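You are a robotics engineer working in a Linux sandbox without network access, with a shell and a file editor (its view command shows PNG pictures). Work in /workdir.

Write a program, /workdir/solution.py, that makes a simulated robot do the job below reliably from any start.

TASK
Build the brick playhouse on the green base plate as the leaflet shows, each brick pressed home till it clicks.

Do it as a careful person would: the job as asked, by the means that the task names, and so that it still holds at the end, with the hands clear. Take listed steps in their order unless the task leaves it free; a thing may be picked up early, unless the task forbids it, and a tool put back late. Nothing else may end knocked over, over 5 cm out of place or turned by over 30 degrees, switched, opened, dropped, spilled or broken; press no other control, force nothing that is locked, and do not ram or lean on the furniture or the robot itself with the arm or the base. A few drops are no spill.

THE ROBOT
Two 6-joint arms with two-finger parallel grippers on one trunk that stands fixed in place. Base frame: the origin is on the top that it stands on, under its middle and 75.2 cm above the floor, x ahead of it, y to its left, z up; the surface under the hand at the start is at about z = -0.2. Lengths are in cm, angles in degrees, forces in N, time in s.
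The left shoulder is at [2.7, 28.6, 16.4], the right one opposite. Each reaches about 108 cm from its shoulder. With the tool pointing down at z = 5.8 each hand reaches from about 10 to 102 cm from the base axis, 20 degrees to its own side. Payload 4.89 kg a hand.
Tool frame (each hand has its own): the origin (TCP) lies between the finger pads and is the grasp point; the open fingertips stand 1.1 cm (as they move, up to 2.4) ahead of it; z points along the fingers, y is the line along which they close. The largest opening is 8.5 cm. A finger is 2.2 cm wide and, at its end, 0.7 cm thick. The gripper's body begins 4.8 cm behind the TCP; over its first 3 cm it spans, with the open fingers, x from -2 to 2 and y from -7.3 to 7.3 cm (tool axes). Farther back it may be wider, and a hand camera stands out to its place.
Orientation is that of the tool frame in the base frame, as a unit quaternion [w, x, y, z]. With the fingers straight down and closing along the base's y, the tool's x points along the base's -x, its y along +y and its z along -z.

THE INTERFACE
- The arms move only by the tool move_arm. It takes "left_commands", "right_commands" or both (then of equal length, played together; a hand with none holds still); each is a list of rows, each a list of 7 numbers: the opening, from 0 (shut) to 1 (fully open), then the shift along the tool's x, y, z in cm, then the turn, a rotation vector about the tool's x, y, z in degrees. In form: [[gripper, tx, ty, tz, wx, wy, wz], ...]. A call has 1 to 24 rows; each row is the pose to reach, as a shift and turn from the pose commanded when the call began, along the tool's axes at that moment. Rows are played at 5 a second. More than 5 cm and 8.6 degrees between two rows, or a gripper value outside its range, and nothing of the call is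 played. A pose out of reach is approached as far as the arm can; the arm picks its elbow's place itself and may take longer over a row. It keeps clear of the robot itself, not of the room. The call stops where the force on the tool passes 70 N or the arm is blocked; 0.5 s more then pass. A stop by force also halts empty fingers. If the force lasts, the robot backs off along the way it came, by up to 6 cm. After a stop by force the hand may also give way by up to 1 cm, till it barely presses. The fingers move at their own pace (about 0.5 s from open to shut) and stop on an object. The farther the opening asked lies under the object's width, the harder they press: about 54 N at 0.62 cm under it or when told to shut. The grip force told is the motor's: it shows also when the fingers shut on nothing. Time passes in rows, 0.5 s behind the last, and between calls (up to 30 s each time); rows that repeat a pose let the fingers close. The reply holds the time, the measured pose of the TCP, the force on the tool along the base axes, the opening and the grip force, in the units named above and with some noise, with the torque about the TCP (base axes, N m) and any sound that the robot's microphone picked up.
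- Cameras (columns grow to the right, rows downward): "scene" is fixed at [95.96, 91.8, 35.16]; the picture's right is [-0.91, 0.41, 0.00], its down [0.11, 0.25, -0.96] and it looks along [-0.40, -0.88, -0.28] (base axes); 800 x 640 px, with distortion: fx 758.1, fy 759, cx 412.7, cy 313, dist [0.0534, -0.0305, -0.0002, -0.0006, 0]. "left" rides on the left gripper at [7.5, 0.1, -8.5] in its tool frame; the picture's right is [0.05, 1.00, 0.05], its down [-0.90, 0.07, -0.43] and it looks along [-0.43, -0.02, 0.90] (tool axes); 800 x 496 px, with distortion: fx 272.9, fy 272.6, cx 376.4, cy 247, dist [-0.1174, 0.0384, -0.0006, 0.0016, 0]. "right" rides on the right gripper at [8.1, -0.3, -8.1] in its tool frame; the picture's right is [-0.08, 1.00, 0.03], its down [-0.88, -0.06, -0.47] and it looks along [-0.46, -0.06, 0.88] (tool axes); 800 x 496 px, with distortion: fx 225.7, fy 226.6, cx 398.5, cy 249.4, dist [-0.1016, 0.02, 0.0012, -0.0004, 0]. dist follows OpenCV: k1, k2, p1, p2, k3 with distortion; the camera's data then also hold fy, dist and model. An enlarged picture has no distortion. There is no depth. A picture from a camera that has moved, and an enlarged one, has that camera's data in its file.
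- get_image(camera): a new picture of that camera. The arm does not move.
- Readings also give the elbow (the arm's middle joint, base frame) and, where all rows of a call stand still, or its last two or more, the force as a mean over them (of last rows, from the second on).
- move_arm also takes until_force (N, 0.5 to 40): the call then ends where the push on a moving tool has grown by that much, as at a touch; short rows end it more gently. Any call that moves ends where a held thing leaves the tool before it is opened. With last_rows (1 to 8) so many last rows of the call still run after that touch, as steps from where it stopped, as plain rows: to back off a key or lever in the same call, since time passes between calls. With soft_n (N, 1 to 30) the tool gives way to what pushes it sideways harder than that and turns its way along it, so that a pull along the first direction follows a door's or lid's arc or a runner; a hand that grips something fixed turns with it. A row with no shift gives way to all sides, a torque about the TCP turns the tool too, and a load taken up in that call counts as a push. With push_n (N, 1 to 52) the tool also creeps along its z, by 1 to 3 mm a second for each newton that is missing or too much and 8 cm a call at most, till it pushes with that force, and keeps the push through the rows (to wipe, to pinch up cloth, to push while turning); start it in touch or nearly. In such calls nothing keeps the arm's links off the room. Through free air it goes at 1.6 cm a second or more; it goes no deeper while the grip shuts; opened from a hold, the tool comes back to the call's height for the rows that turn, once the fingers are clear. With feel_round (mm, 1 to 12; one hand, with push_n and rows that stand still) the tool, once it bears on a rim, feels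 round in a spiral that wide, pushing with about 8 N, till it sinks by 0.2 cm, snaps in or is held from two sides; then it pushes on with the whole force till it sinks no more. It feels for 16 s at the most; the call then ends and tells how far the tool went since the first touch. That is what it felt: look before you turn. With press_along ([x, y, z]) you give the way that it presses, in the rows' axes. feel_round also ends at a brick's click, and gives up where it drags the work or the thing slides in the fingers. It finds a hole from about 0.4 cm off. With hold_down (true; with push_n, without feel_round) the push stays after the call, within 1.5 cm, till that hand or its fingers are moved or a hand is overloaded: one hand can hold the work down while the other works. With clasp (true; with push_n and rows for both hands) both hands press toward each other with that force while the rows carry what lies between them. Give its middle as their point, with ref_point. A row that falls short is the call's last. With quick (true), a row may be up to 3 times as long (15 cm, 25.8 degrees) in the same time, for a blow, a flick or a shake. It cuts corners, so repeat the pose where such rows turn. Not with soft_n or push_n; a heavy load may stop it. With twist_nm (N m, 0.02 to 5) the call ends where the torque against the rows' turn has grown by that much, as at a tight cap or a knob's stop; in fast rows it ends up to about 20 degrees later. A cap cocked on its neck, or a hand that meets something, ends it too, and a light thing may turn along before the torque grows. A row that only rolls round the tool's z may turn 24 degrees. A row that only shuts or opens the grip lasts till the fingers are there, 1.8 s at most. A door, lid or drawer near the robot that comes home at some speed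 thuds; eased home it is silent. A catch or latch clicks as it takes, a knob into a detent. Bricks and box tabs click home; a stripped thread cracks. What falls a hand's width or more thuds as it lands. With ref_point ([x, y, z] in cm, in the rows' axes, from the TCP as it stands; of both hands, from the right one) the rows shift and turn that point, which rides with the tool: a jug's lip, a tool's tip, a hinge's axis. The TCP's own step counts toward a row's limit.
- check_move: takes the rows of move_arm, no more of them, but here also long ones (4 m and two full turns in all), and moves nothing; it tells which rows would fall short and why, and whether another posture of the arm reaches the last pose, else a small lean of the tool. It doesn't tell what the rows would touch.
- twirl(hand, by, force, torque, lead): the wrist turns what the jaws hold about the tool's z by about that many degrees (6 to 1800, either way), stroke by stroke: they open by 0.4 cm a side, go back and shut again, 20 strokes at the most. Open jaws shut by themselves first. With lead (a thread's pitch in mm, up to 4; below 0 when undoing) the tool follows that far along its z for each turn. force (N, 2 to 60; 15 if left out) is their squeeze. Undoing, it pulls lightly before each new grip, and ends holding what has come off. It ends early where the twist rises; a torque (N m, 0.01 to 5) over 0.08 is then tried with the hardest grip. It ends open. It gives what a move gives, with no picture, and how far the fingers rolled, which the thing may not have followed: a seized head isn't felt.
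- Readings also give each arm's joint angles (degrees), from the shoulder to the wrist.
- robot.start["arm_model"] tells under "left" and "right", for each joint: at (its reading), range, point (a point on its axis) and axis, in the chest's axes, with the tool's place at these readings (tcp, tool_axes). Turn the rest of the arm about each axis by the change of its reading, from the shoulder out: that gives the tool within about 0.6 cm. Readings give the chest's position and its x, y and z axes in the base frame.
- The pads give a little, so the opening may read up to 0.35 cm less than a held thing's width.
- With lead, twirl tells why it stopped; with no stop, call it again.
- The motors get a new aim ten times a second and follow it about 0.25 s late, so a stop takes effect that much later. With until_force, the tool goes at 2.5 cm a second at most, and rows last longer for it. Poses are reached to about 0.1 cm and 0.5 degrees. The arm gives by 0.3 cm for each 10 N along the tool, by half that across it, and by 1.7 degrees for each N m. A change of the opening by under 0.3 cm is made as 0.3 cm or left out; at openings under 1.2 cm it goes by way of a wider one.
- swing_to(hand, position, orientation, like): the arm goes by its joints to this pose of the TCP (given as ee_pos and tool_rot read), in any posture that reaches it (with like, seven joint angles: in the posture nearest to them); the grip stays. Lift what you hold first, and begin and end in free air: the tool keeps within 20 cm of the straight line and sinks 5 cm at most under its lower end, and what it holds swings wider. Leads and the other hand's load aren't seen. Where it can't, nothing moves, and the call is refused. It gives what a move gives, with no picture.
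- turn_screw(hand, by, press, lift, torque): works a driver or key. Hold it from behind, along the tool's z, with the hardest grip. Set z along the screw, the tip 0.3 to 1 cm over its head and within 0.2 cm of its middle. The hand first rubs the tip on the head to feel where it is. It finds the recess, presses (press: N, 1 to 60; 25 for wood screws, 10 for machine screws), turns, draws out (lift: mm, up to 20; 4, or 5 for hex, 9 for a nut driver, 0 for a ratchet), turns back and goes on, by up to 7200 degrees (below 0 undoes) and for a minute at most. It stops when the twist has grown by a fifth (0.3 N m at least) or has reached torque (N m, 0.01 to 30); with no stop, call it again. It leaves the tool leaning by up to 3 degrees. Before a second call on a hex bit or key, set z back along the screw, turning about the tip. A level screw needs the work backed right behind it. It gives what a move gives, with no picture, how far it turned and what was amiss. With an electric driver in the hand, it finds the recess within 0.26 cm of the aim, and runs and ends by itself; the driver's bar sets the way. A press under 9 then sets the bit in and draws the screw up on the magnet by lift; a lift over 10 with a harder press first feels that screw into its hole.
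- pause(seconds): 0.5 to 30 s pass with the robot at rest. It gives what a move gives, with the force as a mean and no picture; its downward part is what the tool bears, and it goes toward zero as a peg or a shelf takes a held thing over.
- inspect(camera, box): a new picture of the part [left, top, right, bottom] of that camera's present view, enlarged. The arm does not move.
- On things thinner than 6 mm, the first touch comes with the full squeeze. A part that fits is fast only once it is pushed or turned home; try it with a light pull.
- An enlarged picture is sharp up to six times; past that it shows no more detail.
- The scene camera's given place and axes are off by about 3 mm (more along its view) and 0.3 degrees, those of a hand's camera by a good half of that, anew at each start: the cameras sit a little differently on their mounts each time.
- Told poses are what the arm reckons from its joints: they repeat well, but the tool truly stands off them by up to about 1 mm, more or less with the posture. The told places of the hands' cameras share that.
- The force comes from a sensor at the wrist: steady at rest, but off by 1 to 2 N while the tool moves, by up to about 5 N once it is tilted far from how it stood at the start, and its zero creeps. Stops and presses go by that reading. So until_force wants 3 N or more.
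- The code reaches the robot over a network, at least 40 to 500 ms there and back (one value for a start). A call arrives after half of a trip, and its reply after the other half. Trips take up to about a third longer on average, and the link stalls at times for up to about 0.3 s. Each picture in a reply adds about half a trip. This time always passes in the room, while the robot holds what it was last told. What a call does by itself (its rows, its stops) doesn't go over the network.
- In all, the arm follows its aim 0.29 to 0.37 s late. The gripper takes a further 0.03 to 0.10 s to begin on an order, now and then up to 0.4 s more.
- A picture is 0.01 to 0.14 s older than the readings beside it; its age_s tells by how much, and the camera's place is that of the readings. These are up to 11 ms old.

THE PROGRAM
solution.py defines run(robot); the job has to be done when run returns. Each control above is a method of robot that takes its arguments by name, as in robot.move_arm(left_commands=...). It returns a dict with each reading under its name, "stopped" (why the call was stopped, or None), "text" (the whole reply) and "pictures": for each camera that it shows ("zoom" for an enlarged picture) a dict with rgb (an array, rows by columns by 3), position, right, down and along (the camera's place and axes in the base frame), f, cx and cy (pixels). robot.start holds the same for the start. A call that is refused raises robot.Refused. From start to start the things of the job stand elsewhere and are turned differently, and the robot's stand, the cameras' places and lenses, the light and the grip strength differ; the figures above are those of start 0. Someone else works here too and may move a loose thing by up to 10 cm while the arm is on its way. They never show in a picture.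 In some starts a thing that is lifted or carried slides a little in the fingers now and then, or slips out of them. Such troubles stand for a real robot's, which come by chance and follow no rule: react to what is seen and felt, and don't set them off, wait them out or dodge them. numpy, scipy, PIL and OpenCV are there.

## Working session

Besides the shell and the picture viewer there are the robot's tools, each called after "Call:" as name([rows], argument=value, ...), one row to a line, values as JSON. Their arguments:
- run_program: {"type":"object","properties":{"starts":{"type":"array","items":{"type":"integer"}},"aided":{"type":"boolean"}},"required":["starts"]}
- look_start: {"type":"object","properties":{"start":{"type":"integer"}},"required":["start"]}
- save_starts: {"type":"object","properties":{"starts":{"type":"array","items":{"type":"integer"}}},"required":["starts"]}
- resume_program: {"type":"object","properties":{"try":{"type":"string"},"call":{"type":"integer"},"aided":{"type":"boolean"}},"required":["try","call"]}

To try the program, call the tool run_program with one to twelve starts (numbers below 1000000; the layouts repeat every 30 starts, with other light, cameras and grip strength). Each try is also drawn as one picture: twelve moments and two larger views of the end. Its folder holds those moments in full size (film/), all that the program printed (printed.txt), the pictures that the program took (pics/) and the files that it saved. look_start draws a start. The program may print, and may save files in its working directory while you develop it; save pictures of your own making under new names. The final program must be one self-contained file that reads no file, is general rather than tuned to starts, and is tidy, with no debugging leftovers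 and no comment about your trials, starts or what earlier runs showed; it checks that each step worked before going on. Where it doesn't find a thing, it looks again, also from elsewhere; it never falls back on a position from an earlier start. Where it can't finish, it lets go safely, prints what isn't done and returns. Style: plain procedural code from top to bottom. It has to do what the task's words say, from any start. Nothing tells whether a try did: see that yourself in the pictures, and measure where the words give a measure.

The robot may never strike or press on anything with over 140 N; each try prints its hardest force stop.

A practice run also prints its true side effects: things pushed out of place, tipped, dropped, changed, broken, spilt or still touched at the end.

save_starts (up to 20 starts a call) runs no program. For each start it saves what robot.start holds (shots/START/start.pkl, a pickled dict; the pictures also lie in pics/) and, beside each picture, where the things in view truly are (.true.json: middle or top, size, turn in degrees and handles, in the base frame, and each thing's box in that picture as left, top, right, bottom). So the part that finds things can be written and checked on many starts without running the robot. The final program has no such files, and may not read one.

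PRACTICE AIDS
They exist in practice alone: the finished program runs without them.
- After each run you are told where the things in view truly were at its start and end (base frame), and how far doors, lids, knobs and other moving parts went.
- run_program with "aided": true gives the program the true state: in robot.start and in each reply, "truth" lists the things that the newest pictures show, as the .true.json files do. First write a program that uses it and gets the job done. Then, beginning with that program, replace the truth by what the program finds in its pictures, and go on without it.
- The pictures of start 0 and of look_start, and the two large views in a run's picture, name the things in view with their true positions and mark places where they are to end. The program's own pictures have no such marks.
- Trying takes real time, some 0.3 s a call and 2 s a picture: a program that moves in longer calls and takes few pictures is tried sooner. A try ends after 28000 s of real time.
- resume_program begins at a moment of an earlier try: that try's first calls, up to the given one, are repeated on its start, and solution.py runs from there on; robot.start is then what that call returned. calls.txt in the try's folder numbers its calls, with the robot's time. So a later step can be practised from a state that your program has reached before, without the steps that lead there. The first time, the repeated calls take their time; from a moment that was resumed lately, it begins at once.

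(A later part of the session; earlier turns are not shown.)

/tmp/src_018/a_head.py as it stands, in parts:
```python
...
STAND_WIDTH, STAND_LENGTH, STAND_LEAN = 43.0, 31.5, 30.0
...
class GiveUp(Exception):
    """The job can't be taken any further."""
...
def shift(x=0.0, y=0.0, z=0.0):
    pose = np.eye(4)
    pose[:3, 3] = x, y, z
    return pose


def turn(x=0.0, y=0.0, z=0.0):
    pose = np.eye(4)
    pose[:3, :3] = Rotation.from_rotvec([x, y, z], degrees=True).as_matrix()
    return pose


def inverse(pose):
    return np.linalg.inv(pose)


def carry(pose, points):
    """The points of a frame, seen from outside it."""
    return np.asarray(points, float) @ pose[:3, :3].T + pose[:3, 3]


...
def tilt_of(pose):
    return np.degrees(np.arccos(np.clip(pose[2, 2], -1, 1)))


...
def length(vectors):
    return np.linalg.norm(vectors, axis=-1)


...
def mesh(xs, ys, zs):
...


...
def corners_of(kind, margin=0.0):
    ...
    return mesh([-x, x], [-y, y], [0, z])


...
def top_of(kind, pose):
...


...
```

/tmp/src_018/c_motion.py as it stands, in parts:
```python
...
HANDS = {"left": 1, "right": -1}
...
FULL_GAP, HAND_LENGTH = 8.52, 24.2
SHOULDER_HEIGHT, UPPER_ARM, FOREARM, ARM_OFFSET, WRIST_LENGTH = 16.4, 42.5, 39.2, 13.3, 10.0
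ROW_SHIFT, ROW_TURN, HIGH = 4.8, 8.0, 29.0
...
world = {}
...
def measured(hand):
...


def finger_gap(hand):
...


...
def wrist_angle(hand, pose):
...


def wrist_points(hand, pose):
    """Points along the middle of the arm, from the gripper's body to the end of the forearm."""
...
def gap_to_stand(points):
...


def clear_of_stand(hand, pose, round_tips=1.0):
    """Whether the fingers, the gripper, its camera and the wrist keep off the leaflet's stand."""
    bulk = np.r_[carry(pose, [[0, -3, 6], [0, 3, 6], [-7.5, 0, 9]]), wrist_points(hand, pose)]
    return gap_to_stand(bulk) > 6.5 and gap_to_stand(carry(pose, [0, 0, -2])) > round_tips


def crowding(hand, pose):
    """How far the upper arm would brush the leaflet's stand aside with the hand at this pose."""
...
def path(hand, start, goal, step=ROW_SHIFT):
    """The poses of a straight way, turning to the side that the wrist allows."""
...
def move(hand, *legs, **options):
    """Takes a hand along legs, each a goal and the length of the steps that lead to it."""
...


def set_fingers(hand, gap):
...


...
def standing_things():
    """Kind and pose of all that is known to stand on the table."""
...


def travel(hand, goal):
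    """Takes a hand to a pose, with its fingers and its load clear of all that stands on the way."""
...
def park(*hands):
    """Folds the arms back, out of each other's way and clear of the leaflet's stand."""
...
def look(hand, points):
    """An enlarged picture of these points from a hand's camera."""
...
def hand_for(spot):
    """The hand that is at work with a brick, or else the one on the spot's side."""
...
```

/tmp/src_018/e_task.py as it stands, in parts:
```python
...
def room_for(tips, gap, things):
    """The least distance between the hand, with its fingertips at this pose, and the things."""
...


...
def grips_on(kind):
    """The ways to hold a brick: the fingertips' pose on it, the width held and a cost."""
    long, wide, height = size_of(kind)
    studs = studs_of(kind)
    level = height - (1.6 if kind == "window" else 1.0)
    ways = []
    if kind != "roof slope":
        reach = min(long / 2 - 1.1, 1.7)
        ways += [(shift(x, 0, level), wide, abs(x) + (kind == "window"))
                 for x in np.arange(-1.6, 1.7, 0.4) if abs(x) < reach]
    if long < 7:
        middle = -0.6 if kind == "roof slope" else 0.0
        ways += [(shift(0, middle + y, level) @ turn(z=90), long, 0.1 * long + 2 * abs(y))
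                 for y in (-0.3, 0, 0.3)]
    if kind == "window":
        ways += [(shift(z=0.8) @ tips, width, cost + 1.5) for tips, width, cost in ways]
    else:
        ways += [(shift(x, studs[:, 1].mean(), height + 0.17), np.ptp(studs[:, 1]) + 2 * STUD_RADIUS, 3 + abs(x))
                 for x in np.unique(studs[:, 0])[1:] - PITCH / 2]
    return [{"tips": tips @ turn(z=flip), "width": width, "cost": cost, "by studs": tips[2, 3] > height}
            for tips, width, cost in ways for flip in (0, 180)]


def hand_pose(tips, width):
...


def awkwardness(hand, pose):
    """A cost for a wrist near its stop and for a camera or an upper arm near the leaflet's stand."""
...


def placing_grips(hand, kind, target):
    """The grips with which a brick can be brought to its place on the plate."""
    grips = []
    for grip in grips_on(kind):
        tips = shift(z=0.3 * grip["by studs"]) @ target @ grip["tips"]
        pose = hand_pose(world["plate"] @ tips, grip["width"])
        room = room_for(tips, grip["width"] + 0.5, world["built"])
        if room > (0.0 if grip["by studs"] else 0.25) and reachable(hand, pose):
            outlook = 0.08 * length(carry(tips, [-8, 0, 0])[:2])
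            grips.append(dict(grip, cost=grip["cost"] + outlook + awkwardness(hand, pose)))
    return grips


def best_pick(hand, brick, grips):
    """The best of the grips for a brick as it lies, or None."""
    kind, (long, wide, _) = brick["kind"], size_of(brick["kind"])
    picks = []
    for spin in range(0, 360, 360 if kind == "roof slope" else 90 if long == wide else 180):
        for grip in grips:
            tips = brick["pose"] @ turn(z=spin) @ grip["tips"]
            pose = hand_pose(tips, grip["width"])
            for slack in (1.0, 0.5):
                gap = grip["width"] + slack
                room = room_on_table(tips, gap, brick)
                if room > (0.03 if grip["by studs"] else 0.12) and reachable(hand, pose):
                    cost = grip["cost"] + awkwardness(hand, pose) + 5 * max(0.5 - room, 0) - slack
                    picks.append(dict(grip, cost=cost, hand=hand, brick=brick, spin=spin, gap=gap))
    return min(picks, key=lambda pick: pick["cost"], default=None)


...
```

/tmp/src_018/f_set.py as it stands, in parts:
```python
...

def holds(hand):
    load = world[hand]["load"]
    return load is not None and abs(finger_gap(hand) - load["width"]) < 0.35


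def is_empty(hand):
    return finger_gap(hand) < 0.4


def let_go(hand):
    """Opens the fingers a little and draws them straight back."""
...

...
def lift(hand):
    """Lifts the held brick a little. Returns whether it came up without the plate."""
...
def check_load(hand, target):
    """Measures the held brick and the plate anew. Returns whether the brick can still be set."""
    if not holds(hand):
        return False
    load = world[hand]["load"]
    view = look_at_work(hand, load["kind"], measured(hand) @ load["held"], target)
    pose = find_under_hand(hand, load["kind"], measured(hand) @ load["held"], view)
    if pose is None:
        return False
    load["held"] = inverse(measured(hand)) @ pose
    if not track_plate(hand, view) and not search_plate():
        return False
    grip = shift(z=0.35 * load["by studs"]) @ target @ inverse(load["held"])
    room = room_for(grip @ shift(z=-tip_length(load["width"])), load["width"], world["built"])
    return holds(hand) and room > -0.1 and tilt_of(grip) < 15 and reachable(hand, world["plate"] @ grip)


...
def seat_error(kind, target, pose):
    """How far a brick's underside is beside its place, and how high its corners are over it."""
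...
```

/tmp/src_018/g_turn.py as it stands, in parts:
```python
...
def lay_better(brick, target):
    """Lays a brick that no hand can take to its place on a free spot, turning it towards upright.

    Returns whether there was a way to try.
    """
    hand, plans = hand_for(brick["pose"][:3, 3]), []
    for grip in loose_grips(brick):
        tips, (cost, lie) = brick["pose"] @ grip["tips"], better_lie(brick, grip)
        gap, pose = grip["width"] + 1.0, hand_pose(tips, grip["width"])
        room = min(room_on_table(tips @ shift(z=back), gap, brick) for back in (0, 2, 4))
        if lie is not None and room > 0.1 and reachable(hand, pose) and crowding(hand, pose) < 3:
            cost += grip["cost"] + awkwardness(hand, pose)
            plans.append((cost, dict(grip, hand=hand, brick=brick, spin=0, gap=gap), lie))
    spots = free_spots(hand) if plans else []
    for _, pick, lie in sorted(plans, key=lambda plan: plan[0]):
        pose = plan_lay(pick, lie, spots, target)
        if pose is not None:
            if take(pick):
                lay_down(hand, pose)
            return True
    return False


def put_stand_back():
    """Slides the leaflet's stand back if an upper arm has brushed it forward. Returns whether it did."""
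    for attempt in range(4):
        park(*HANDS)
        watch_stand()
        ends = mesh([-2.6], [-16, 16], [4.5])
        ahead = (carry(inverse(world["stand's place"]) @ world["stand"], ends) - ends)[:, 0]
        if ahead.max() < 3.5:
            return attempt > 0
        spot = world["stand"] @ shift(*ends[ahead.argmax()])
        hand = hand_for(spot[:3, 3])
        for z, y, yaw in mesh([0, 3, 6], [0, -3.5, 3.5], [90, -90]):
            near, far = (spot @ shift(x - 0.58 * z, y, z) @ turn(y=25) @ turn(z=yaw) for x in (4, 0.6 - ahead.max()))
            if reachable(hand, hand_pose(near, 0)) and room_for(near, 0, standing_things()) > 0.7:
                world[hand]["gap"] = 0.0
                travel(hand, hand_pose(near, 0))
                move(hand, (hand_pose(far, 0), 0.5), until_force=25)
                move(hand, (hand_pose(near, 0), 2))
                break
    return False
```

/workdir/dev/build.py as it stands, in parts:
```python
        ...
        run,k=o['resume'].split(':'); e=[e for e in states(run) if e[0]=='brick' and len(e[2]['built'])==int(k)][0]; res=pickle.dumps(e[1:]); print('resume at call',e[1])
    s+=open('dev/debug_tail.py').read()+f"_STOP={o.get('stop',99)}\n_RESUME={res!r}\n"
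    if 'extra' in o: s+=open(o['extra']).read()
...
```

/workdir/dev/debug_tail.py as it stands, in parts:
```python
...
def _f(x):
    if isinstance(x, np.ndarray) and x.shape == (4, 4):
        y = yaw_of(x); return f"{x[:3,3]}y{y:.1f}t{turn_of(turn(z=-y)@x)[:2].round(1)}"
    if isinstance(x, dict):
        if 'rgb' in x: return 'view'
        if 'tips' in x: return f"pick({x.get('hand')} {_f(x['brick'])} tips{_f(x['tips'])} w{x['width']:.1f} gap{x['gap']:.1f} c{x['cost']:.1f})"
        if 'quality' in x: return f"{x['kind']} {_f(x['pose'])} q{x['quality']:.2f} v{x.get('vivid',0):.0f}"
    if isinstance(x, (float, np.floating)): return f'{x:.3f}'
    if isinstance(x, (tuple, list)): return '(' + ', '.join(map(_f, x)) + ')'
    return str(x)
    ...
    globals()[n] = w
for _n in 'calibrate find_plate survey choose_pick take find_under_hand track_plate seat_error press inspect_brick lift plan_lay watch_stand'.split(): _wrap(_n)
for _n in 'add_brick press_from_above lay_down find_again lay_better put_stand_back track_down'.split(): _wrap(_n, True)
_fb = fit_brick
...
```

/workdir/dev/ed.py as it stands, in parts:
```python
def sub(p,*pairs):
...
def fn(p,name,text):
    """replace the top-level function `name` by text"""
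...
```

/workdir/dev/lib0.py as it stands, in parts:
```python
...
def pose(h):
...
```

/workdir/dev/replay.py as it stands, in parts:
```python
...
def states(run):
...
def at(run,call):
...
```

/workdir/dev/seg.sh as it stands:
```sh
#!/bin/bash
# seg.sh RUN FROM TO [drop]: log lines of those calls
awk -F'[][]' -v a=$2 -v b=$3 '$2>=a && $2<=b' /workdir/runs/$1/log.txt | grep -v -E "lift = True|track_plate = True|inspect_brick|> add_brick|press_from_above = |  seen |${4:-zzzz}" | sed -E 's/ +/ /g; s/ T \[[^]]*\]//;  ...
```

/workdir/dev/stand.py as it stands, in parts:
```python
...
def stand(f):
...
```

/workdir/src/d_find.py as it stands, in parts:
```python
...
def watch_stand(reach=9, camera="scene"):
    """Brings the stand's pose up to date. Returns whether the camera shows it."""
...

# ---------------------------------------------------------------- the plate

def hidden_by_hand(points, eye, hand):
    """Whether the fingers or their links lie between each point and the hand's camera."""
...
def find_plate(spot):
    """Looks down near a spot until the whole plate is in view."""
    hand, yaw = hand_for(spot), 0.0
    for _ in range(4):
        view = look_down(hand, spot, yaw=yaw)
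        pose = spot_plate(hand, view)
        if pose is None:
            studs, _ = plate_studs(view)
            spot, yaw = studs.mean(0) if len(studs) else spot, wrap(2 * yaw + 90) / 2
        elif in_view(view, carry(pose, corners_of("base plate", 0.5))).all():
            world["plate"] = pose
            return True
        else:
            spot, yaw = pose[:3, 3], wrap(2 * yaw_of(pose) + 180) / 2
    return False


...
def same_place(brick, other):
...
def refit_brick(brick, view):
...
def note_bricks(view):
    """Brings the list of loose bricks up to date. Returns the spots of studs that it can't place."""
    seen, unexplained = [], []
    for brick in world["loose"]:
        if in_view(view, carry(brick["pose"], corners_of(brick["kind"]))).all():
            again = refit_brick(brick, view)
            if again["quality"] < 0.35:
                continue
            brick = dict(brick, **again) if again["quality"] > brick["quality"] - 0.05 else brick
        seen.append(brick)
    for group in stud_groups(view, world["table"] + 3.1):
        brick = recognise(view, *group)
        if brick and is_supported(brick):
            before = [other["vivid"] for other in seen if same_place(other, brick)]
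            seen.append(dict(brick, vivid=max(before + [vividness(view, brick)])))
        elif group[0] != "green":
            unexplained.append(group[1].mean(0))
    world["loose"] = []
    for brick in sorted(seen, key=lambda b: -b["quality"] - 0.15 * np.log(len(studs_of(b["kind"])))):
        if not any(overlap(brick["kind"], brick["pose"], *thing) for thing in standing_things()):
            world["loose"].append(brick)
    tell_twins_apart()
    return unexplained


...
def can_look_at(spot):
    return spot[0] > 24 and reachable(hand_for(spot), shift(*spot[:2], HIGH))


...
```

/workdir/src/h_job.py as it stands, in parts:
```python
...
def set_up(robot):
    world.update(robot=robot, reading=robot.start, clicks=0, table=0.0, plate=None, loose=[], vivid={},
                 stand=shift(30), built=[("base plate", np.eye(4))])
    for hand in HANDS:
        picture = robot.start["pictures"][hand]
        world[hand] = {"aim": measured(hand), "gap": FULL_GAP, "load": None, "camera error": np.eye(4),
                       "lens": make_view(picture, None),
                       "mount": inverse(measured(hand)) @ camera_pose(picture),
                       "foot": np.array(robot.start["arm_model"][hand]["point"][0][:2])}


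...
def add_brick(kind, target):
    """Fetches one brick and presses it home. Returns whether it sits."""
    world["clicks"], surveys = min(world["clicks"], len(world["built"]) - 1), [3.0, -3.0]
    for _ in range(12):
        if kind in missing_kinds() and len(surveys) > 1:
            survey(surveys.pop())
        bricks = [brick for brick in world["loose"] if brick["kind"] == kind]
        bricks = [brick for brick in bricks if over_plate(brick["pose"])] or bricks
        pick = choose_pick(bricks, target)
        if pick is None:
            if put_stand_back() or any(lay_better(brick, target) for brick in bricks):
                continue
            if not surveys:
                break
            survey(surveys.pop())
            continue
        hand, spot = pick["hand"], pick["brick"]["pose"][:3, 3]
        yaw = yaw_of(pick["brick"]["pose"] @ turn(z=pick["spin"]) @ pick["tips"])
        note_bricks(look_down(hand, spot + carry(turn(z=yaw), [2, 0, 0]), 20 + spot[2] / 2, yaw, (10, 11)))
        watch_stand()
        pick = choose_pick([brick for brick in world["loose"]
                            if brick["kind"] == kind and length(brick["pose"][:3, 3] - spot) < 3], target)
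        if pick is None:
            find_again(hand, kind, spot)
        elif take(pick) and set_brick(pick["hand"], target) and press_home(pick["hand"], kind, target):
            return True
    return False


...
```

```bash
cd /workdir && grep -n -E "limit|F \[[^]]*, (4[0-9]|5[0-9])\.[0-9]\]" runs/018_start15/log.txt runs/018_start7/log.txt | sed -E 's/ +/ /g' | cut -c1-260; echo == 14; W=200 dev/seg.sh 018_start14 441 492 "seat_err|find_under"; awk '$1>=441 && $1<=492' runs/018_start14/calls.txt | grep get_image; ls runs/018_start14/pics | grep scene.png | tail -12 | tr '\n' ' '
```

```text
runs/018_start15/log.txt:413:[392] move r [ 67.55 -29.23 5.16]y-6.3t[ 0. -0.3] F [-0.6, -0.5, 5.4] T [0.05, 0.11, -0.02] gap 0.0 stopped in row 1 (right hand): the force on the tool passed its limit at 70 N (the readings are from after the stop); the commanded
runs/018_start15/log.txt:448:[424] move r [57.97 -3.2 9.81]y89.5t[-0.8 -1. ] F [-0.7, 1.3, 41.4] T [0.02, 0.27, -0.03] gap 0.0
runs/018_start15/log.txt:449:[425] move r [57.96 -3.2 9.8 ]y89.7t[-0.9 -0.9] F [-1.2, -1.7, 47.6] T [-0.05, 0.27, 0.01] gap 0.0
runs/018_start15/log.txt:450:[426] move r [57.96 -3.19 9.79]y89.7t[-0.9 -0.9] F [-2.7, -2.7, 54.5] T [-0.06, 0.34, 0.01] gap 0.0
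runs/018_start7/log.txt:473:[501] move r [60.67 -3.34 9.62]y21.2t[-0.1 -0.8] F [1.3, -6.0, 41.3] T [0.07, 0.11, 0.02] gap 0.0
runs/018_start7/log.txt:474:[502] move r [60.66 -3.33 9.62]y21.2t[-0.1 -1. ] F [1.4, -5.0, 47.0] T [0.08, 0.11, 0.01] gap 0.0
runs/018_start7/log.txt:475:[503] move r [60.66 -3.32 9.55]y21.2t[-0.1 -1.1] F [0.0, -6.0, 52.6] T [0.15, 0.2, 0.03] gap 0.0 heard: click
== 14
[441] add_brick = True 
[441] === brick 16 t 866.5 real 980
[441] pick(right grey 2x2 [ 55.67 -37.53 0.44]y143.8t[-0.2 0.1] q1.00 v15 tips[-0. 0. 0.92]y180.0t[0. 0.] w3.2 gap4.2 c-0.6) 
[445] pick(right grey 2x2 [ 55.74 -37.56 0.38]y144.0t[-0.4 0.4] q0.99 v15 tips[-0. 0. 0.92]y180.0t[0. 0.] w3.2 gap4.2 c-0.6) 
[449] move r 4 [ 55.75 -37.59 3.63]y-36.1t[-0.2 -0.1] F [1.6, 0.3, 1.0] gap 4.17
[452] take = True 
[453] move r [58.55 -7.01 13.51]y-18.6t[ 0.1 -0.3] F [-0.3, 0.0, 0.2] gap 0.0 heard: thud row 14 (right hand): the held thing left the tool
[453] > lay_down (right, [ 55.76 -37.6 0.39]y143.9t[0. 0.2])
[455] > find_again (right, grey 2x2, [58.55 -7.01 13.51])
[457] find_again = None 
[457] lay_down = None 
[457] pick(right grey 2x2 [ 59.28 -13.03 -0.45]y3.2t[-0. -0.3] q0.99 v9 tips[-0. 0. 0.92]y180.0t[0. 0.] w3.2 gap4.2 c-0.6) 
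[460] pick(right grey 2x2 [ 59.23 -13.03 -0.39]y-176.7t[ 0.4 -0.4] q0.99 v9 tips[-0. 0. 0.92]y180.0t[0. 0.] w3.2 gap4.2 c-0.6) 
[464] move r 4 [ 59.22 -12.99 2.96]y3.4t[0.4 0.3] F [0.0, -0.7, 1.1] gap 4.17
[467] take = True 
[470] move r 5 [59.31 0.43 11.68]y-13.7t[0.7 0.6] F [0.4, -1.0, 4.5] gap 3.16
[472] move r [59.32 0.44 11.6 ]y-13.7t[0.7 0.7] F [-1.4, -1.5, 9.9] gap 3.16
[473] move r [59.31 0.4 11.34]y-13.8t[0.9 0.5] F [1.0, 1.2, 9.6] gap 3.16
[474] move r [59.3 0.42 11.33]y-13.8t[0.6 0.4] F [1.1, -1.7, 15.2] gap 3.16 heard: click
[475] move r [59.3 0.43 11.32]y-13.8t[0.5 0.4] F [-0.1, -2.8, 21.8] gap 3.16
[476] press = True 
[480] add_brick = True 
[480] === brick 17 t 938.0 real 1064
[480] pick(left blue 2x2 [71.79 20.71 0.07]y168.3t[ -0. -17.3] q0.98 v125 tips[0. 0. 0.92]y-90.0t[0. 0.] w3.2 gap4.2 c1.7) 
[484] pick(left blue 2x2 [71.81 20.67 -0.02]y168.3t[ 0.2 -17.1] q0.99 v125 tips[0. 0. 0.92]y-90.0t[0. 0.] w3.2 gap4.2 c1.6) 
[488] move l 4 [72.71 20.6 3.11]y-12.0t[ 0.3 17. ] F [-0.3, -1.4, 0.7] gap 4.11
[491] watch_stand True [30.6 -3. 0. ]y-4.5t[0. 0.]
[491] take = True 
445 875.5 s get_image
452 888.1 s get_image
460 902.3 s get_image
467 916.0 s get_image
484 948.7 s get_image
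491 962.5 s get_image
485_scene.png 492_scene.png 500_scene.png 507_scene.png 524_scene.png 531_scene.png 551_scene.png 558_scene.png 589_scene.png 596_scene.png 615_scene.png 616_scene.png 
```

```bash
cd /workdir && echo == 13; W=150 dev/seg.sh 018_start13 134 206 "loose|find_again|take = True"; echo == 11;  W=150 dev/seg.sh 018_start11 581 612 "loose|find_again|take = True"
```

```text
== 13
[134] find_under_hand = q0.97 gap8.48[ 0.11 0.08 -9.31]y-179.9t[-0.3 -0.1]
[134] seat_error = (0.030, [-0.04 -0.03 -0.06 -0.05]) 
[134] add_brick = True 
[134] === brick 4 t 211.0 real 244
[134] pick(right window [ 71.37 -36.34 0.63]y-64.5t[-0.1 -0.3] q1.00 v42 tips[0. 0. 2.24]y90.0t[0. 0.] w3.2 gap4.2 c0.3) 
[138] pick(right window [ 71.49 -36.23 0.69]y-64.5t[ 0.6 -0.4] q1.00 v42 tips[0. 0. 2.24]y90.0t[0. 0.] w3.2 gap4.2 c0.3) 
[142] move r 4 [ 71.45 -36.2 5.35]y25.4t[ 0. -0.5] F [-0.3, 0.1, -0.1] gap 4.2
[145] watch_stand False [28.2 1.1 0. ]y1.5t[0. 0.]
[145] seat_error = (39.329, [-0.55 -0.54 -0.55 -0.54]) 
[148] find_under_hand = q0.97 gap3.16[-0.01 0.01 -4.72]y-90.0t[-0.8 0.2]
[148] > lay_down (right, [ 71.44 -36.2 0.73]y-64.5t[0.3 0.1])
[151] move r 4 [ 71.36 -36.25 5.37]y25.5t[-0. -1.2] F [-1.0, 0.1, 0.5] gap 3.16
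[152] move r 4 [ 71.37 -36.25 5.37]y25.5t[-0. -1.2] F [-0.8, -0.2, 0.5] gap 3.16 row 3 (
[156] lay_down = None 
[156] pick(right window [ 71.24 -36.18 1.05]y115.7t[ 0.5 -1.1] q0.97 v35 tips[0. 0. 2.24]y90.0t[0. 0.] w3.2 gap4.2 c0.3) 
[159] pick(right window [ 71.34 -36.2 0.72]y115.5t[-0.1 -0.7] q1.00 v35 tips[0. 0. 2.24]y90.0t[0. 0.] w3.2 gap4.2 c0.3) 
[163] move r 4 [ 71.36 -36.29 5.35]y25.2t[ 0.1 -0.5] F [-0.7, -0.3, -0.2] gap 4.2
[166] watch_stand False [28.3 1. 0. ]y1.2t[0. 0.]
[166] seat_error = (39.324, [-0.58 -0.57 -0.59 -0.57]) 
[169] find_under_hand = q0.91 gap3.16[ 0. 0. -4.6]y-90.0t[-0.1 0.1]
[169] seat_error = (0.031, [1.98 1.98 1.98 1.97]) 
[170] move r 5 [50.95 -2.68 7.44]y-141.6t[ 0.1 -0.5] F [-0.8, 0.3, 3.3] gap 3.16
[171] find_under_hand = q0.93 gap3.16[ 0.01 0. -4.58]y-89.8t[-0.1 0.1]
[171] > lay_down (right, [ 71.38 -36.23 0.75]y-64.6t[0.3 0. ])
[176] move r 4 [ 71.41 -36.22 5.36]y25.3t[ 0.1 -0.2] F [-1.3, -0.2, 3.4] gap 3.16
[177] move r 4 [ 71.38 -36.24 5.35]y25.3t[ 0. -0.5] F [-0.8, -0.2, 1.0] gap 3.16 row 3 (
[181] > track_down (view, window)
[183] track_down = None 
[183] lay_down = None 
[183] pick(right window [ 71.36 -36.35 0.62]y-64.5t[-0.4 -0.9] q1.00 v42 tips[0. 0. 2.24]y90.0t[0. 0.] w3.2 gap4.2 c0.3) 
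[186] pick(right window [ 71.4 -36.22 0.69]y-64.8t[0.2 0.1] q1.00 v42 tips[0. 0. 2.24]y90.0t[0. 0.] w3.2 gap4.2 c0.3) 
[190] move r 4 [ 71.44 -36.24 5.37]y25.0t[ 0. -0.5] F [-0.6, 0.2, -0.2] gap 4.17
[193] watch_stand False [28. 1.4 0. ]y2.7t[0. 0.]
[193] seat_error = (39.280, [-0.55 -0.53 -0.55 -0.53]) 
[196] find_under_hand = q0.95 gap3.16[-0.01 0.01 -4.97]y-90.0t[-0.2 0.1]
[196] seat_error = (0.062, [1.66 1.65 1.66 1.66]) 
[197] move r 5 [50.82 -2.77 7.82]y-141.4t[ 0. -0.3] F [-0.7, -1.0, 3.4] gap 3.16
[198] find_under_hand = q0.95 gap3.16[-0.01 0.01 -4.99]y-89.9t[-0. 0.1]
[198] seat_error = (0.057, [0.3 0.3 0.29 0.3 ]) 
[198] seat_error = (0.012, [0.38 0.38 0.38 0.38]) 
[199] move r [50.82 -2.78 7.65]y-141.4t[-0.1 -0.2] F [-1.9, -1.3, 7.1] gap 3.16
[200] move r [50.81 -2.79 7.48]y-141.4t[-0.1 0. ] F [-0.6, 0.0, 8.9] gap 3.16 heard: click
[201] move r [50.81 -2.79 7.48]y-141.4t[-0.1 0. ] F [-1.8, -0.7, 15.3] gap 3.16
[202] press = True 
[206] find_under_hand = q1.00 gap8.52[-0.02 0.02 -9.52]y-90.0t[-0.1 0.1]
[206] seat_error = (0.046, [-0.03 -0.04 -0.03 -0.04]) 
[206] add_brick = True 
[206] === brick 5 t 348.9 real 401
[206] pick(left yellow 2x4 [39.64 41.16 0.67]y-158.4t[-0. -0.3] q0.94 v118 tips[0. 0. 0.92]y90.0t[0. 0.] w6.4 gap7.4 c-0.1) 
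== 11
[581] find_under_hand = q1.00 gap8.51[ 0. -0.04 -7.77]y0.1t[ 0.4 -0.1]
[581] seat_error = (0.032, [-0.02 -0.02 -0.02 -0.02]) 
[581] add_brick = True 
[581] === brick 18 t 891.0 real 1050
[581] None 
[581] > put_stand_back ()
[584] put_stand_back = False 
[584] > lay_better (blue 2x2 [36.77 48.91 -0.04]y5.5t[ 0.1 -23.9] q0.98 v171, [8. 3.2 0.64]y0.0t[0. 0.])
[588] pick(left {'kind': 'blue 2x2', 'pose': array([[-0.87, 0.5 , 0. , 60. ],
[588] plan_lay = [60. 30. -0.75]y-150.0t[-0. 0.] 
[592] move l 4 [36.23 48.82 3.09]y5.8t[0.2 0.2] F [-1.1, -1.1, 0.5] gap 4.23
[595] > lay_down (left, [60. 30. -0.75]y-150.0t[-0. 0.])
[598] move l 4 [59.25 29.56 3.17]y-149.8t[ 0.2 24.2] F [-0.7, -0.4, 0.0] gap 3.16 row 17 
[602] lay_down = None 
[602] lay_better = True 
[602] pick(left blue 2x2 [59.97 29.96 0.24]y30.2t[0.4 0. ] q0.92 v181 tips[0.4 0. 0.92]y0.0t[0. 0.] w3.2 gap4.2 c0.1) 
[605] pick(left blue 2x2 [59.92 29.93 0.16]y30.2t[-0. -0.] q1.00 v181 tips[0.4 0. 0.92]y0.0t[0. 0.] w3.2 gap4.2 c0.1) 
[609] move l 4 [60.13 29.55 3.4 ]y-59.9t[ 0.1 -0.5] F [-1.1, -1.0, 0.2] gap 4.12
[612] watch_stand True [33.4 5.3 0. ]y-5.4t[0. 0.]
[612] seat_error = (30.631, [1.29 1.29 1.29 1.28]) 
```

```bash
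cd /workdir && echo == 10; W=150 dev/seg.sh 018_start10 426 492 "loose|find_again|take = True|watch";  W=150 dev/seg.sh 018_start10 355 372 "loose|find_again|take = True|watch"; echo == 9;  W=150 dev/seg.sh 018_start9 453 471 "loose|find_again|take = True|watch"
```

```text
== 10
[426] find_under_hand = q0.98 gap8.46[-0.13 1.04 -8.34]y0.3t[-0.2 0.2]
[426] seat_error = (0.016, [-0.01 -0.04 -0.02 -0.04]) 
[426] add_brick = True 
[426] === brick 15 t 820.3 real 1010
[426] pick(right roof slope [ 66.47 -40.21 0.54]y-43.2t[0.1 0.3] q1.00 v34 tips[-0.8 1.6 2.09]y180.0t[0. 0.] w0.9 gap1.9 c4.2) 
[429] pick(right roof slope [ 66.51 -40.23 0.61]y-43.2t[ 0. -0.1] q1.00 v34 tips[-0.8 1.6 2.09]y180.0t[0. 0.] w0.9 gap1.9 c4.2) 
[433] move r 4 [ 67. -38.49 5.17]y137.0t[0.1 0.1] F [0.3, 0.1, 1.0] gap 1.95
[436] take = False 
[436] pick(right roof slope [ 66.51 -40.23 0.61]y-43.2t[ 0. -0.1] q1.00 v34 tips[-0.8 1.6 2.09]y180.0t[0. 0.] w0.9 gap1.9 c4.2) 
[439] pick(right roof slope [ 68.55 -39.56 0.62]y-40.5t[ 0.1 -0. ] q1.00 v31 tips[-0.8 1.6 2.09]y180.0t[0. 0.] w0.9 gap1.9 c4.3) 
[443] move r 4 [ 69.02 -37.8 5.13]y139.5t[0. 0.] F [0.0, -0.1, 1.0] gap 1.95
[446] seat_error = (43.520, [-4.37 -4.39 -4.38 -4.39]) 
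[448] find_under_hand = q0.85 gap0.94[-0.77 1.61 -4.54]y179.7t[-0.3 0.4]
[448] seat_error = (0.367, [3.41 3.37 3.35 3.31]) 
[449] move r 5 [46.47 -0.77 14.11]y124.7t[-0. -0.4] F [0.4, 0.0, 1.2] gap 0.0 row 2 (right hand): the held thing left the tool
[449] seat_error = (0.351, [3.41 3.38 3.35 3.32]) 
[453] find_under_hand = q0.84 gap8.5[ -1.66 1.35 -13.19]y180.0t[-0.2 -4.5]
[453] seat_error = (0.567, [-0.91 -0.93 -0.56 -0.58]) 
[453] None 
[453] > put_stand_back ()
[455] put_stand_back = False 
[455] > lay_better (roof slope [46.24 -2.83 5.43]y-55.3t[-0.2 -4.1] q0.80 v0, [-2.4 -2.4 6.4]y90.0t[0. 0.])
[455] lay_better = False 
[480] survey = None 
[480] missing set()
[480] pick(right roof slope [37.87 -9.68 0.82]y-125.9t[0.5 0.2] q0.99 v31 tips[0.8 1.6 2.09]y0.0t[0. 0.] w0.9 gap1.9 c4.0) 
[484] pick(right roof slope [37.85 -9.67 0.66]y-125.8t[0. 0.2] q0.99 v31 tips[0.8 1.6 2.09]y0.0t[0. 0.] w0.9 gap1.9 c4.0) 
[488] move r 4 [ 38.68 -11.27 5.27]y-125.8t[-0.1 0.1] F [-0.1, 0.4, 0.9] gap 1.95
[492] seat_error = (10.935, [-4.15 -4.16 -4.15 -4.16]) 
[355] seat_error = (17.176, [-4.38 -4.4 -4.38 -4.4 ]) 
[357] find_under_hand = q1.00 gap4.76[-0.58 -0.01 -3.09]y89.9t[0. 0.4]
[357] seat_error = (0.120, [1.9 1.91 1.84 1.85]) 
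[358] move r 5 [53.1 -3.03 9.64]y34.7t[ 0.4 -0.1] F [0.1, 0.3, 1.6] gap 4.76 row 13 
[359] find_under_hand = q1.00 gap4.76[-0.59 0.01 -3.08]y89.8t[-0.1 0.2]
[359] seat_error = (0.025, [0.34 0.34 0.36 0.36]) 
[359] seat_error = (0.048, [0.37 0.37 0.39 0.39]) 
[360] move r [53.14 -3.01 9.63]y34.7t[ 0.3 -0.3] F [-0.7, 0.3, 8.3] gap 4.76
[361] move r [53.14 -3.02 9.61]y34.7t[ 0.3 -0.8] F [1.1, -0.9, 14.2] gap 4.76 heard: pop
[362] move r [53.09 -3.09 9.39]y34.7t[ 0.3 -0.6] F [0.3, 0.5, 14.7] gap 4.76 heard: click
[363] move r [53.08 -3.09 9.28]y34.7t[ 0.2 -0.6] F [2.7, -0.6, 16.7] gap 4.76 heard: click
[364] move r [53.08 -3.07 9.26]y34.7t[ 0.2 -0.3] F [1.0, -0.7, 24.3] gap 4.76
[365] press = True 
[369] find_under_hand = q0.99 gap8.5[-0.49 -0.04 -7.64]y89.8t[-0.2 0.3]
[369] seat_error = (0.055, [-0.06 -0.09 -0.07 -0.1 ]) 
[369] add_brick = True 
[369] === brick 13 t 730.4 real 890
[369] pick(right roof slope [ 49.24 -43.21 0.56]y15.0t[0. 0.2] q0.89 v29 tips[ 0. -0.6 0.92]y90.0t[0. 0.] w4.8 gap5.8 c0.2) 
[372] pick(right roof slope [ 49.23 -43.25 0.63]y15.2t[-0.1 0.6] q1.00 v29 tips[ 0. -0.6 0.92]y90.0t[0. 0.] w4.8 gap5.8 c0.2) 
== 9
[454] seat_error = (35.238, [-6.42 -6.43 -6.43 -6.44]) 
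[456] find_under_hand = q0.97 gap3.16[-0.02 0.04 -3.32]y179.9t[0.1 0.6]
[456] seat_error = (0.069, [1.93 1.95 1.91 1.92]) 
[457] move l 5 [ 55.7 -14.86 11.62]y-6.2t[0.2 0.2] F [-1.1, 0.4, 3.3] gap 3.16
[458] find_under_hand = q0.96 gap3.16[-0.04 0.05 -3.31]y179.8t[0.2 0.8]
[458] seat_error = (0.008, [0.37 0.37 0.34 0.35]) 
[458] seat_error = (0.014, [0.39 0.39 0.37 0.37]) 
[459] move l [ 55.69 -14.86 11.62]y-6.2t[ 0.2 -0.1] F [-1.0, -0.6, 10.3] gap 3.16
[460] move l [ 55.68 -14.86 11.61]y-6.2t[ 0.1 -0.3] F [-1.5, -0.4, 15.9] gap 3.16
[461] move l [ 55.68 -14.86 11.61]y-6.1t[ 0.1 -0.5] F [-3.6, 0.5, 21.6] gap 3.16
[462] move l [ 55.63 -14.83 11.55]y-6.2t[ 0.2 -0.7] F [-0.6, -0.5, -2.2] gap 3.16 heard: click, pop
[462] press = False 
[462] seat_error = (0.161, [0.5 0.51 0.43 0.44]) 
[463] move l 5 [ 55.87 -14.86 11.3 ]y-5.7t[0.3 0.5] F [-0.3, 0.2, -0.4] gap 3.16
[464] find_under_hand = q0.98 gap3.16[ 0. 0. -3.25]y179.6t[0.5 1.3]
[464] seat_error = (0.100, [0.09 0.11 0.06 0.07]) 
[465] move l [ 55.87 -14.87 11.26]y-5.7t[0.3 0.4] F [-1.5, 0.7, 4.9] gap 3.16
[466] move l [ 55.88 -14.86 11.17]y-5.7t[0.1 0.3] F [-0.4, 0.2, 8.0] gap 3.16 heard: click
[467] move l [ 55.87 -14.85 11.16]y-5.7t[0.1 0.1] F [0.4, -0.8, 14.8] gap 3.16
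[468] press = True 
```

```bash
cd /workdir
cat > dev/t15.py <<'E'
exec(open('dev/replay.py').read())
import re
def st(h,p): return length((wrist_points(h,p)[-1]-[*world[h]['foot'],16.4])[:2]), wrist_points(h,p)[-1][2]
h,v=at('018_start7',344)
for l in open('runs/018_start7/log.txt'):
    m=re.search(r'move r 4 \[([^\]]*)\]y([-\d.]+)t\[([^\]]*)\]',l)
    if m:
        p=shift(*map(float,m[1].split()))@turn(z=float(m[2]))@turn(*map(float,m[3].split()))
        if st('right',p)[0]<20: print(l[:6],np.round(st('right',p),1),'short' in l)
for d in sorted(glob.glob('runs/018*')):
    run=d[5:]; S=[(e[1],e[-1]['stand']) for e in states(run)]; o=[]; low=[]
    for l in open(d+'/log.txt'):
        m=re.search(r'\[(\d+)\] +move (.) ([45]) \[([^\]]*)\]y([-\d.]+)t\[([^\]]*)\]',l)
        if m:
            p=shift(*map(float,m[4].split()))@turn(z=float(m[5]))@turn(*map(float,m[6].split())); h='left' if m[2]=='l' else 'right'
            world['stand']=S[0][1]; o.append((round(crowding(h,p),1),m[2]+m[3],int(m[1]),p[:2,3].round().astype(int).tolist(),round(tilt_of(p))))
            if 'short' not in l: low.append(round(st(h,p)[0],1))
    print(run,min(low),sorted([x for x in o if x[1][1]=='4'])[::-1][:3],max(x for x in o if x[1][1]=='5'))
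E
python3 dev/t15.py
```

```text
[348]  [11.4 26.2] True
[358]  [11.7 25.9] True
[368]  [11.5 26.3] True
[378]  [11.6 26.2] True
[388]  [11.5 26.2] True
[398]  [11.4 26.1] True
[517]  [13.6 26.2] False
018_start10 18.3 [(6.9, 'r4', 127, [74, -43], 8), (5.6, 'r4', 443, [69, -38], 0), (5.3, 'r4', 433, [67, -38], 0)] (0, 'r5', 539, [51, -5], 0)
018_start11 18.1 [(3.7, 'l4', 238, [69, 40], 0), (3.4, 'l4', 263, [64, 31], 1), (3.1, 'l4', 309, [58, 40], 0)] (0, 'r5', 545, [52, 8], 0)
018_start12 15.4 [(4.9, 'l4', 230, [68, 43], 0), (4.4, 'l4', 255, [60, 45], 0), (3.9, 'l4', 109, [49, 44], 0)] (0, 'r5', 525, [37, 1], 0)
018_start13 20.2 [(0.7, 'l4', 106, [65, 24], 0), (0.6, 'l4', 327, [57, 23], 0), (0, 'r4', 581, [57, -33], 1)] (0.9, 'l5', 220, [55, -4], 0)
018_start14 22.8 [(4.4, 'l4', 488, [73, 21], 17), (2.6, 'l4', 362, [69, 36], 0), (2.6, 'l4', 131, [60, 28], 0)] (3.2, 'l5', 89, [64, 4], 0)
018_start15 22.3 [(0.3, 'r4', 216, [66, -23], 0), (0.1, 'l4', 26, [49, -6], 0), (0, 'r4', 487, [45, -26], 0)] (1.8, 'l5', 90, [58, -4], 0)
018_start7 13.6 [(2.6, 'l4', 628, [73, 29], 0), (1.6, 'l4', 114, [59, 52], 1), (1.1, 'l4', 187, [50, 52], 0)] (0, 'r5', 584, [54, -2], 0)
018_start9 14.8 [(7.0, 'r4', 538, [43, -49], 2), (7.0, 'r4', 512, [51, -53], 0), (7.0, 'r4', 106, [33, -51], 2)] (3.0, 'r5', 88, [60, -10], 4)
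```

```bash
cd /workdir && cat > /tmp/e.py <<'E'
exec(open('/workdir/dev/ed.py').read())
fn('c_motion.py','clear_of_stand','''
def clear_of_stand(hand, pose, round_tips, round_wrist=6.5):
    """Whether the fingers, the gripper, its camera and the wrist keep off the leaflet's stand."""
    bulk = np.r_[carry(pose, [[0, -3, 6], [0, 3, 6], [-7.5, 0, 9]]), wrist_points(hand, pose)]
    return gap_to_stand(bulk) > round_wrist and gap_to_stand(carry(pose, [0, 0, -2])) > round_tips
''')
fn('c_motion.py','reachable','''
def reachable(hand, pose, spare=1.0):
    """Whether a hand can get to a pose, with something to spare for corrections."""
    points = wrist_points(hand, pose)
    stretch = points[-1] - [*world[hand]["foot"], SHOULDER_HEIGHT]
    return (abs(wrist_angle(hand, pose)) < 173 - 6 * spare - tilt_of(pose) / 3
            and length(stretch[:2]) > 12 + spare and length(stretch) < UPPER_ARM + FOREARM - 1 - spare
            and points[3:, 2].min() > world["table"] + 11 and clear_of_stand(hand, pose, 1, 5.7 + spare))
''')
sub('d_find.py','''            brick = dict(brick, **again) if again["quality"] > brick["quality"] - 0.05 else brick
''','''            brick = dict(brick, **again) if again["quality"] > 0.85 else dict(brick, quality=0.7)
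''')
sub('e_task.py','''def best_pick(hand, brick, grips):''','''def misses_at(pose):
    """How often a grip at about this pose of the hand has failed for the present brick."""
    return sum(abs(carry(pose - other, 3 * np.eye(3))).max() < 0.7 for other in world["missed"])


def best_pick(hand, brick, grips):''',
'''            for slack in (1.0, 0.5):''','''            for slack in (0.55,) if grip["by studs"] else (1.0, 0.5):''',
'''0.12) and reachable(hand, pose):
                    cost = grip["cost"] + awkwardness(hand, pose) + 5 * max(0.5 - room, 0) - slack
''','''0.12) and reachable(hand, pose) and misses_at(pose) < 2:
                    cost = grip["cost"] + awkwardness(hand, pose) + 5 * max(0.5 - room, 0) - slack
                    cost += misses_at(pose)
''',
'height + 0.17), np.ptp','height + 0.12), np.ptp',
'shift(z=0.3 * grip["by studs"])','shift(z=0.35 * grip["by studs"])')
fn('f_set.py','take','''
def reach_round(hand, pose, pick):
    """Lowers the open fingers to a grip. For one by the studs, they feel for the brick's top first."""
    depth = top_of(pick["brick"]["kind"], inverse(pick["tips"]))
    world[hand]["gap"] = pick["gap"]
    if not move(hand, (pose @ shift(z=depth + 0.6), 0.8)):
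        return False
    if pick["by studs"]:
        move(hand, (pose @ shift(z=-0.7), 0.1), until_force=4)
        move(hand, (measured(hand) @ shift(z=0.08), 0.3))
    else:
        move(hand, (pose, 0.15), until_force=4)
    return length((measured(hand) - pose)[:3, 3]) < 0.25 + 0.15 * depth


def take(pick):
    """Grips a loose brick and lifts it. Returns whether the hand holds it."""
    hand, brick, kind = pick["hand"], pick["brick"], pick["brick"]["kind"]
    grip = hand_pose(turn(z=pick["spin"]) @ pick["tips"], pick["width"])
    world[hand]["gap"] = FULL_GAP
    world["missed"].append(brick["pose"] @ grip)
    if not travel(hand, brick["pose"] @ grip @ shift(z=4)):
        return False
    again = refit_brick(brick, look(hand, carry(brick["pose"], corners_of(kind, 1.5))))
    if again["quality"] < 0.45:
        return False
    place = (again if again["quality"] > 0.75 else brick)["pose"]
    if not reach_round(hand, place @ grip, pick):
        move(hand, (world[hand]["aim"] @ shift(z=4), 2))
        return False
    set_fingers(hand, pick["width"] - (0.4 if pick["by studs"] else 0.9))
    world[hand]["load"] = {"kind": kind, "width": pick["width"], "by studs": pick["by studs"],
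                           "held": inverse(hand_pose(pick["tips"], pick["width"])),
                           "origin": place @ turn(z=pick["spin"])}
    if not holds(hand) or not lift(hand):
        let_go(hand)
        return False
    world["loose"] = [other for other in world["loose"] if not same_place(other, brick)]
    watch_stand()
    return True
''')
fn('f_set.py','holds','''
def holds(hand):
    return abs(finger_gap(hand) - world[hand]["load"]["width"]) < 0.3
''')
fn('f_set.py','is_empty','''
def is_empty(hand):
    return finger_gap(hand) < world[hand]["gap"] + 0.2
''')
sub('f_set.py','reachable(hand, world["plate"] @ grip)','reachable(hand, world["plate"] @ grip, 0)',
'''        if pose is None:
            find_again''','''        if pose is None or seat_error(kind, target, pose)[1].mean() < -0.4:
            find_again''')
sub('g_turn.py','''        if lie is not None and room > 0.1 and reachable(hand, pose) and crowding(hand, pose) < 3:
            cost += grip["cost"] + awkwardness(hand, pose)
''','''        lean_harm = crowding(hand, pose) - crowding(hand, shift(*pose[:3, 3]))
        if lie is not None and room > 0.1 and reachable(hand, pose) and lean_harm < 2:
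            cost += grip["cost"] + awkwardness(hand, pose) + 2 * misses_at(pose)
''')
fn('g_turn.py','put_stand_back','''
def push_stand(face, distance):
    """Pushes the leaflet's stand by its foot, with the shut fingertips and against the x axis of a face."""
    hand = hand_for(face[:3, 3])
    for z, yaw, lean in mesh([0, 3, 6], [90, -90], [25, 10]):
        spot = shift(*world["stand"][:3, :3] @ [-z * np.tan(np.radians(STAND_LEAN)), 0, z]) @ face
        near, far = (spot @ shift(x) @ turn(y=lean) @ turn(z=yaw) for x in (7, 0.6 - distance))
        room = min(room_for(tips, 0, standing_things()) for tips in [near] + path(hand, near, far, 1))
        if reachable(hand, hand_pose(near, 0), 0) and room > 0.7:
            world[hand]["gap"] = 0.0
            if travel(hand, hand_pose(near, 0)):
                move(hand, (hand_pose(far, 0), 0.7), until_force=25)
                move(hand, (hand_pose(near, 0), 2))
            return


def put_stand_back():
    """Slides the leaflet's stand back if an upper arm has brushed it aside. Returns whether it did."""
    faces = [shift(-2.6, 16 * side, 4.5) for side in (1, -1)]
    faces += [shift(-5, STAND_WIDTH / 2 * side, 6) @ turn(z=90 * side) for side in (1, -1)]
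    for attempt in range(5):
        park(*HANDS)
        watch_stand()
        strayed = [(inverse(world["stand's place"] @ face) @ world["stand"] @ face)[0, 3] for face in faces]
        if max(strayed) < 3:
            return attempt > 0
        push_stand(world["stand"] @ faces[np.argmax(strayed)], max(strayed))
    return False
''')
sub('h_job.py','''    park(*HANDS)
    if not watch_stand(22):
        move("left", (shift(52, 5, HIGH) @ turn(z=140) @ turn(y=-20), ROW_SHIFT))
        if not watch_stand(22, "left"):
            raise GiveUp("The leaflet is nowhere to be seen.")
''','''    if not search_stand():
        raise GiveUp("The leaflet is nowhere to be seen.")
''','''    for _ in range(12):
''','''    world["missed"] = []
    for _ in range(15):
''','vivid={},\n                 stand=','vivid={},\n                 missed=[], stand=')
sub('d_find.py','''

# ---------------------------------------------------------------- the plate''','''

def search_stand():
    """Looks for the stand, if need be with the arms out of the way, and then with a hand's camera."""
    if watch_stand(22):
        return True
    park(*HANDS)
    if watch_stand(22):
        return True
    move("left", (shift(52, 5, HIGH) @ turn(z=140) @ turn(y=-20), ROW_SHIFT))
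    return watch_stand(22, "left")


# ---------------------------------------------------------------- the plate''')
sub('dev/debug_tail.py',"        if 'tips' in x: return","        if 'tips' in x and 'quality' not in x['brick']: return 'pick'\n        if 'tips' in x: return","lift plan_lay","reach_round lift plan_lay","put_stand_back track_down'","put_stand_back push_stand track_down'")
E
python3 /tmp/e.py; python3 - <<'E'
import cv2
i=cv2.imread('/workdir/runs/018_start14/pics/616_scene.png'); j=cv2.imread('/workdir/shots/9/pics/000_scene.png')
cv2.imwrite('/workdir/dev/m1.png',cv2.resize(cv2.hconcat([i[60:380,380:780],j[60:380,380:780]]),None,fx=1.8,fy=1.8,interpolation=cv2.INTER_CUBIC))
E
```

```text
(no output)
```

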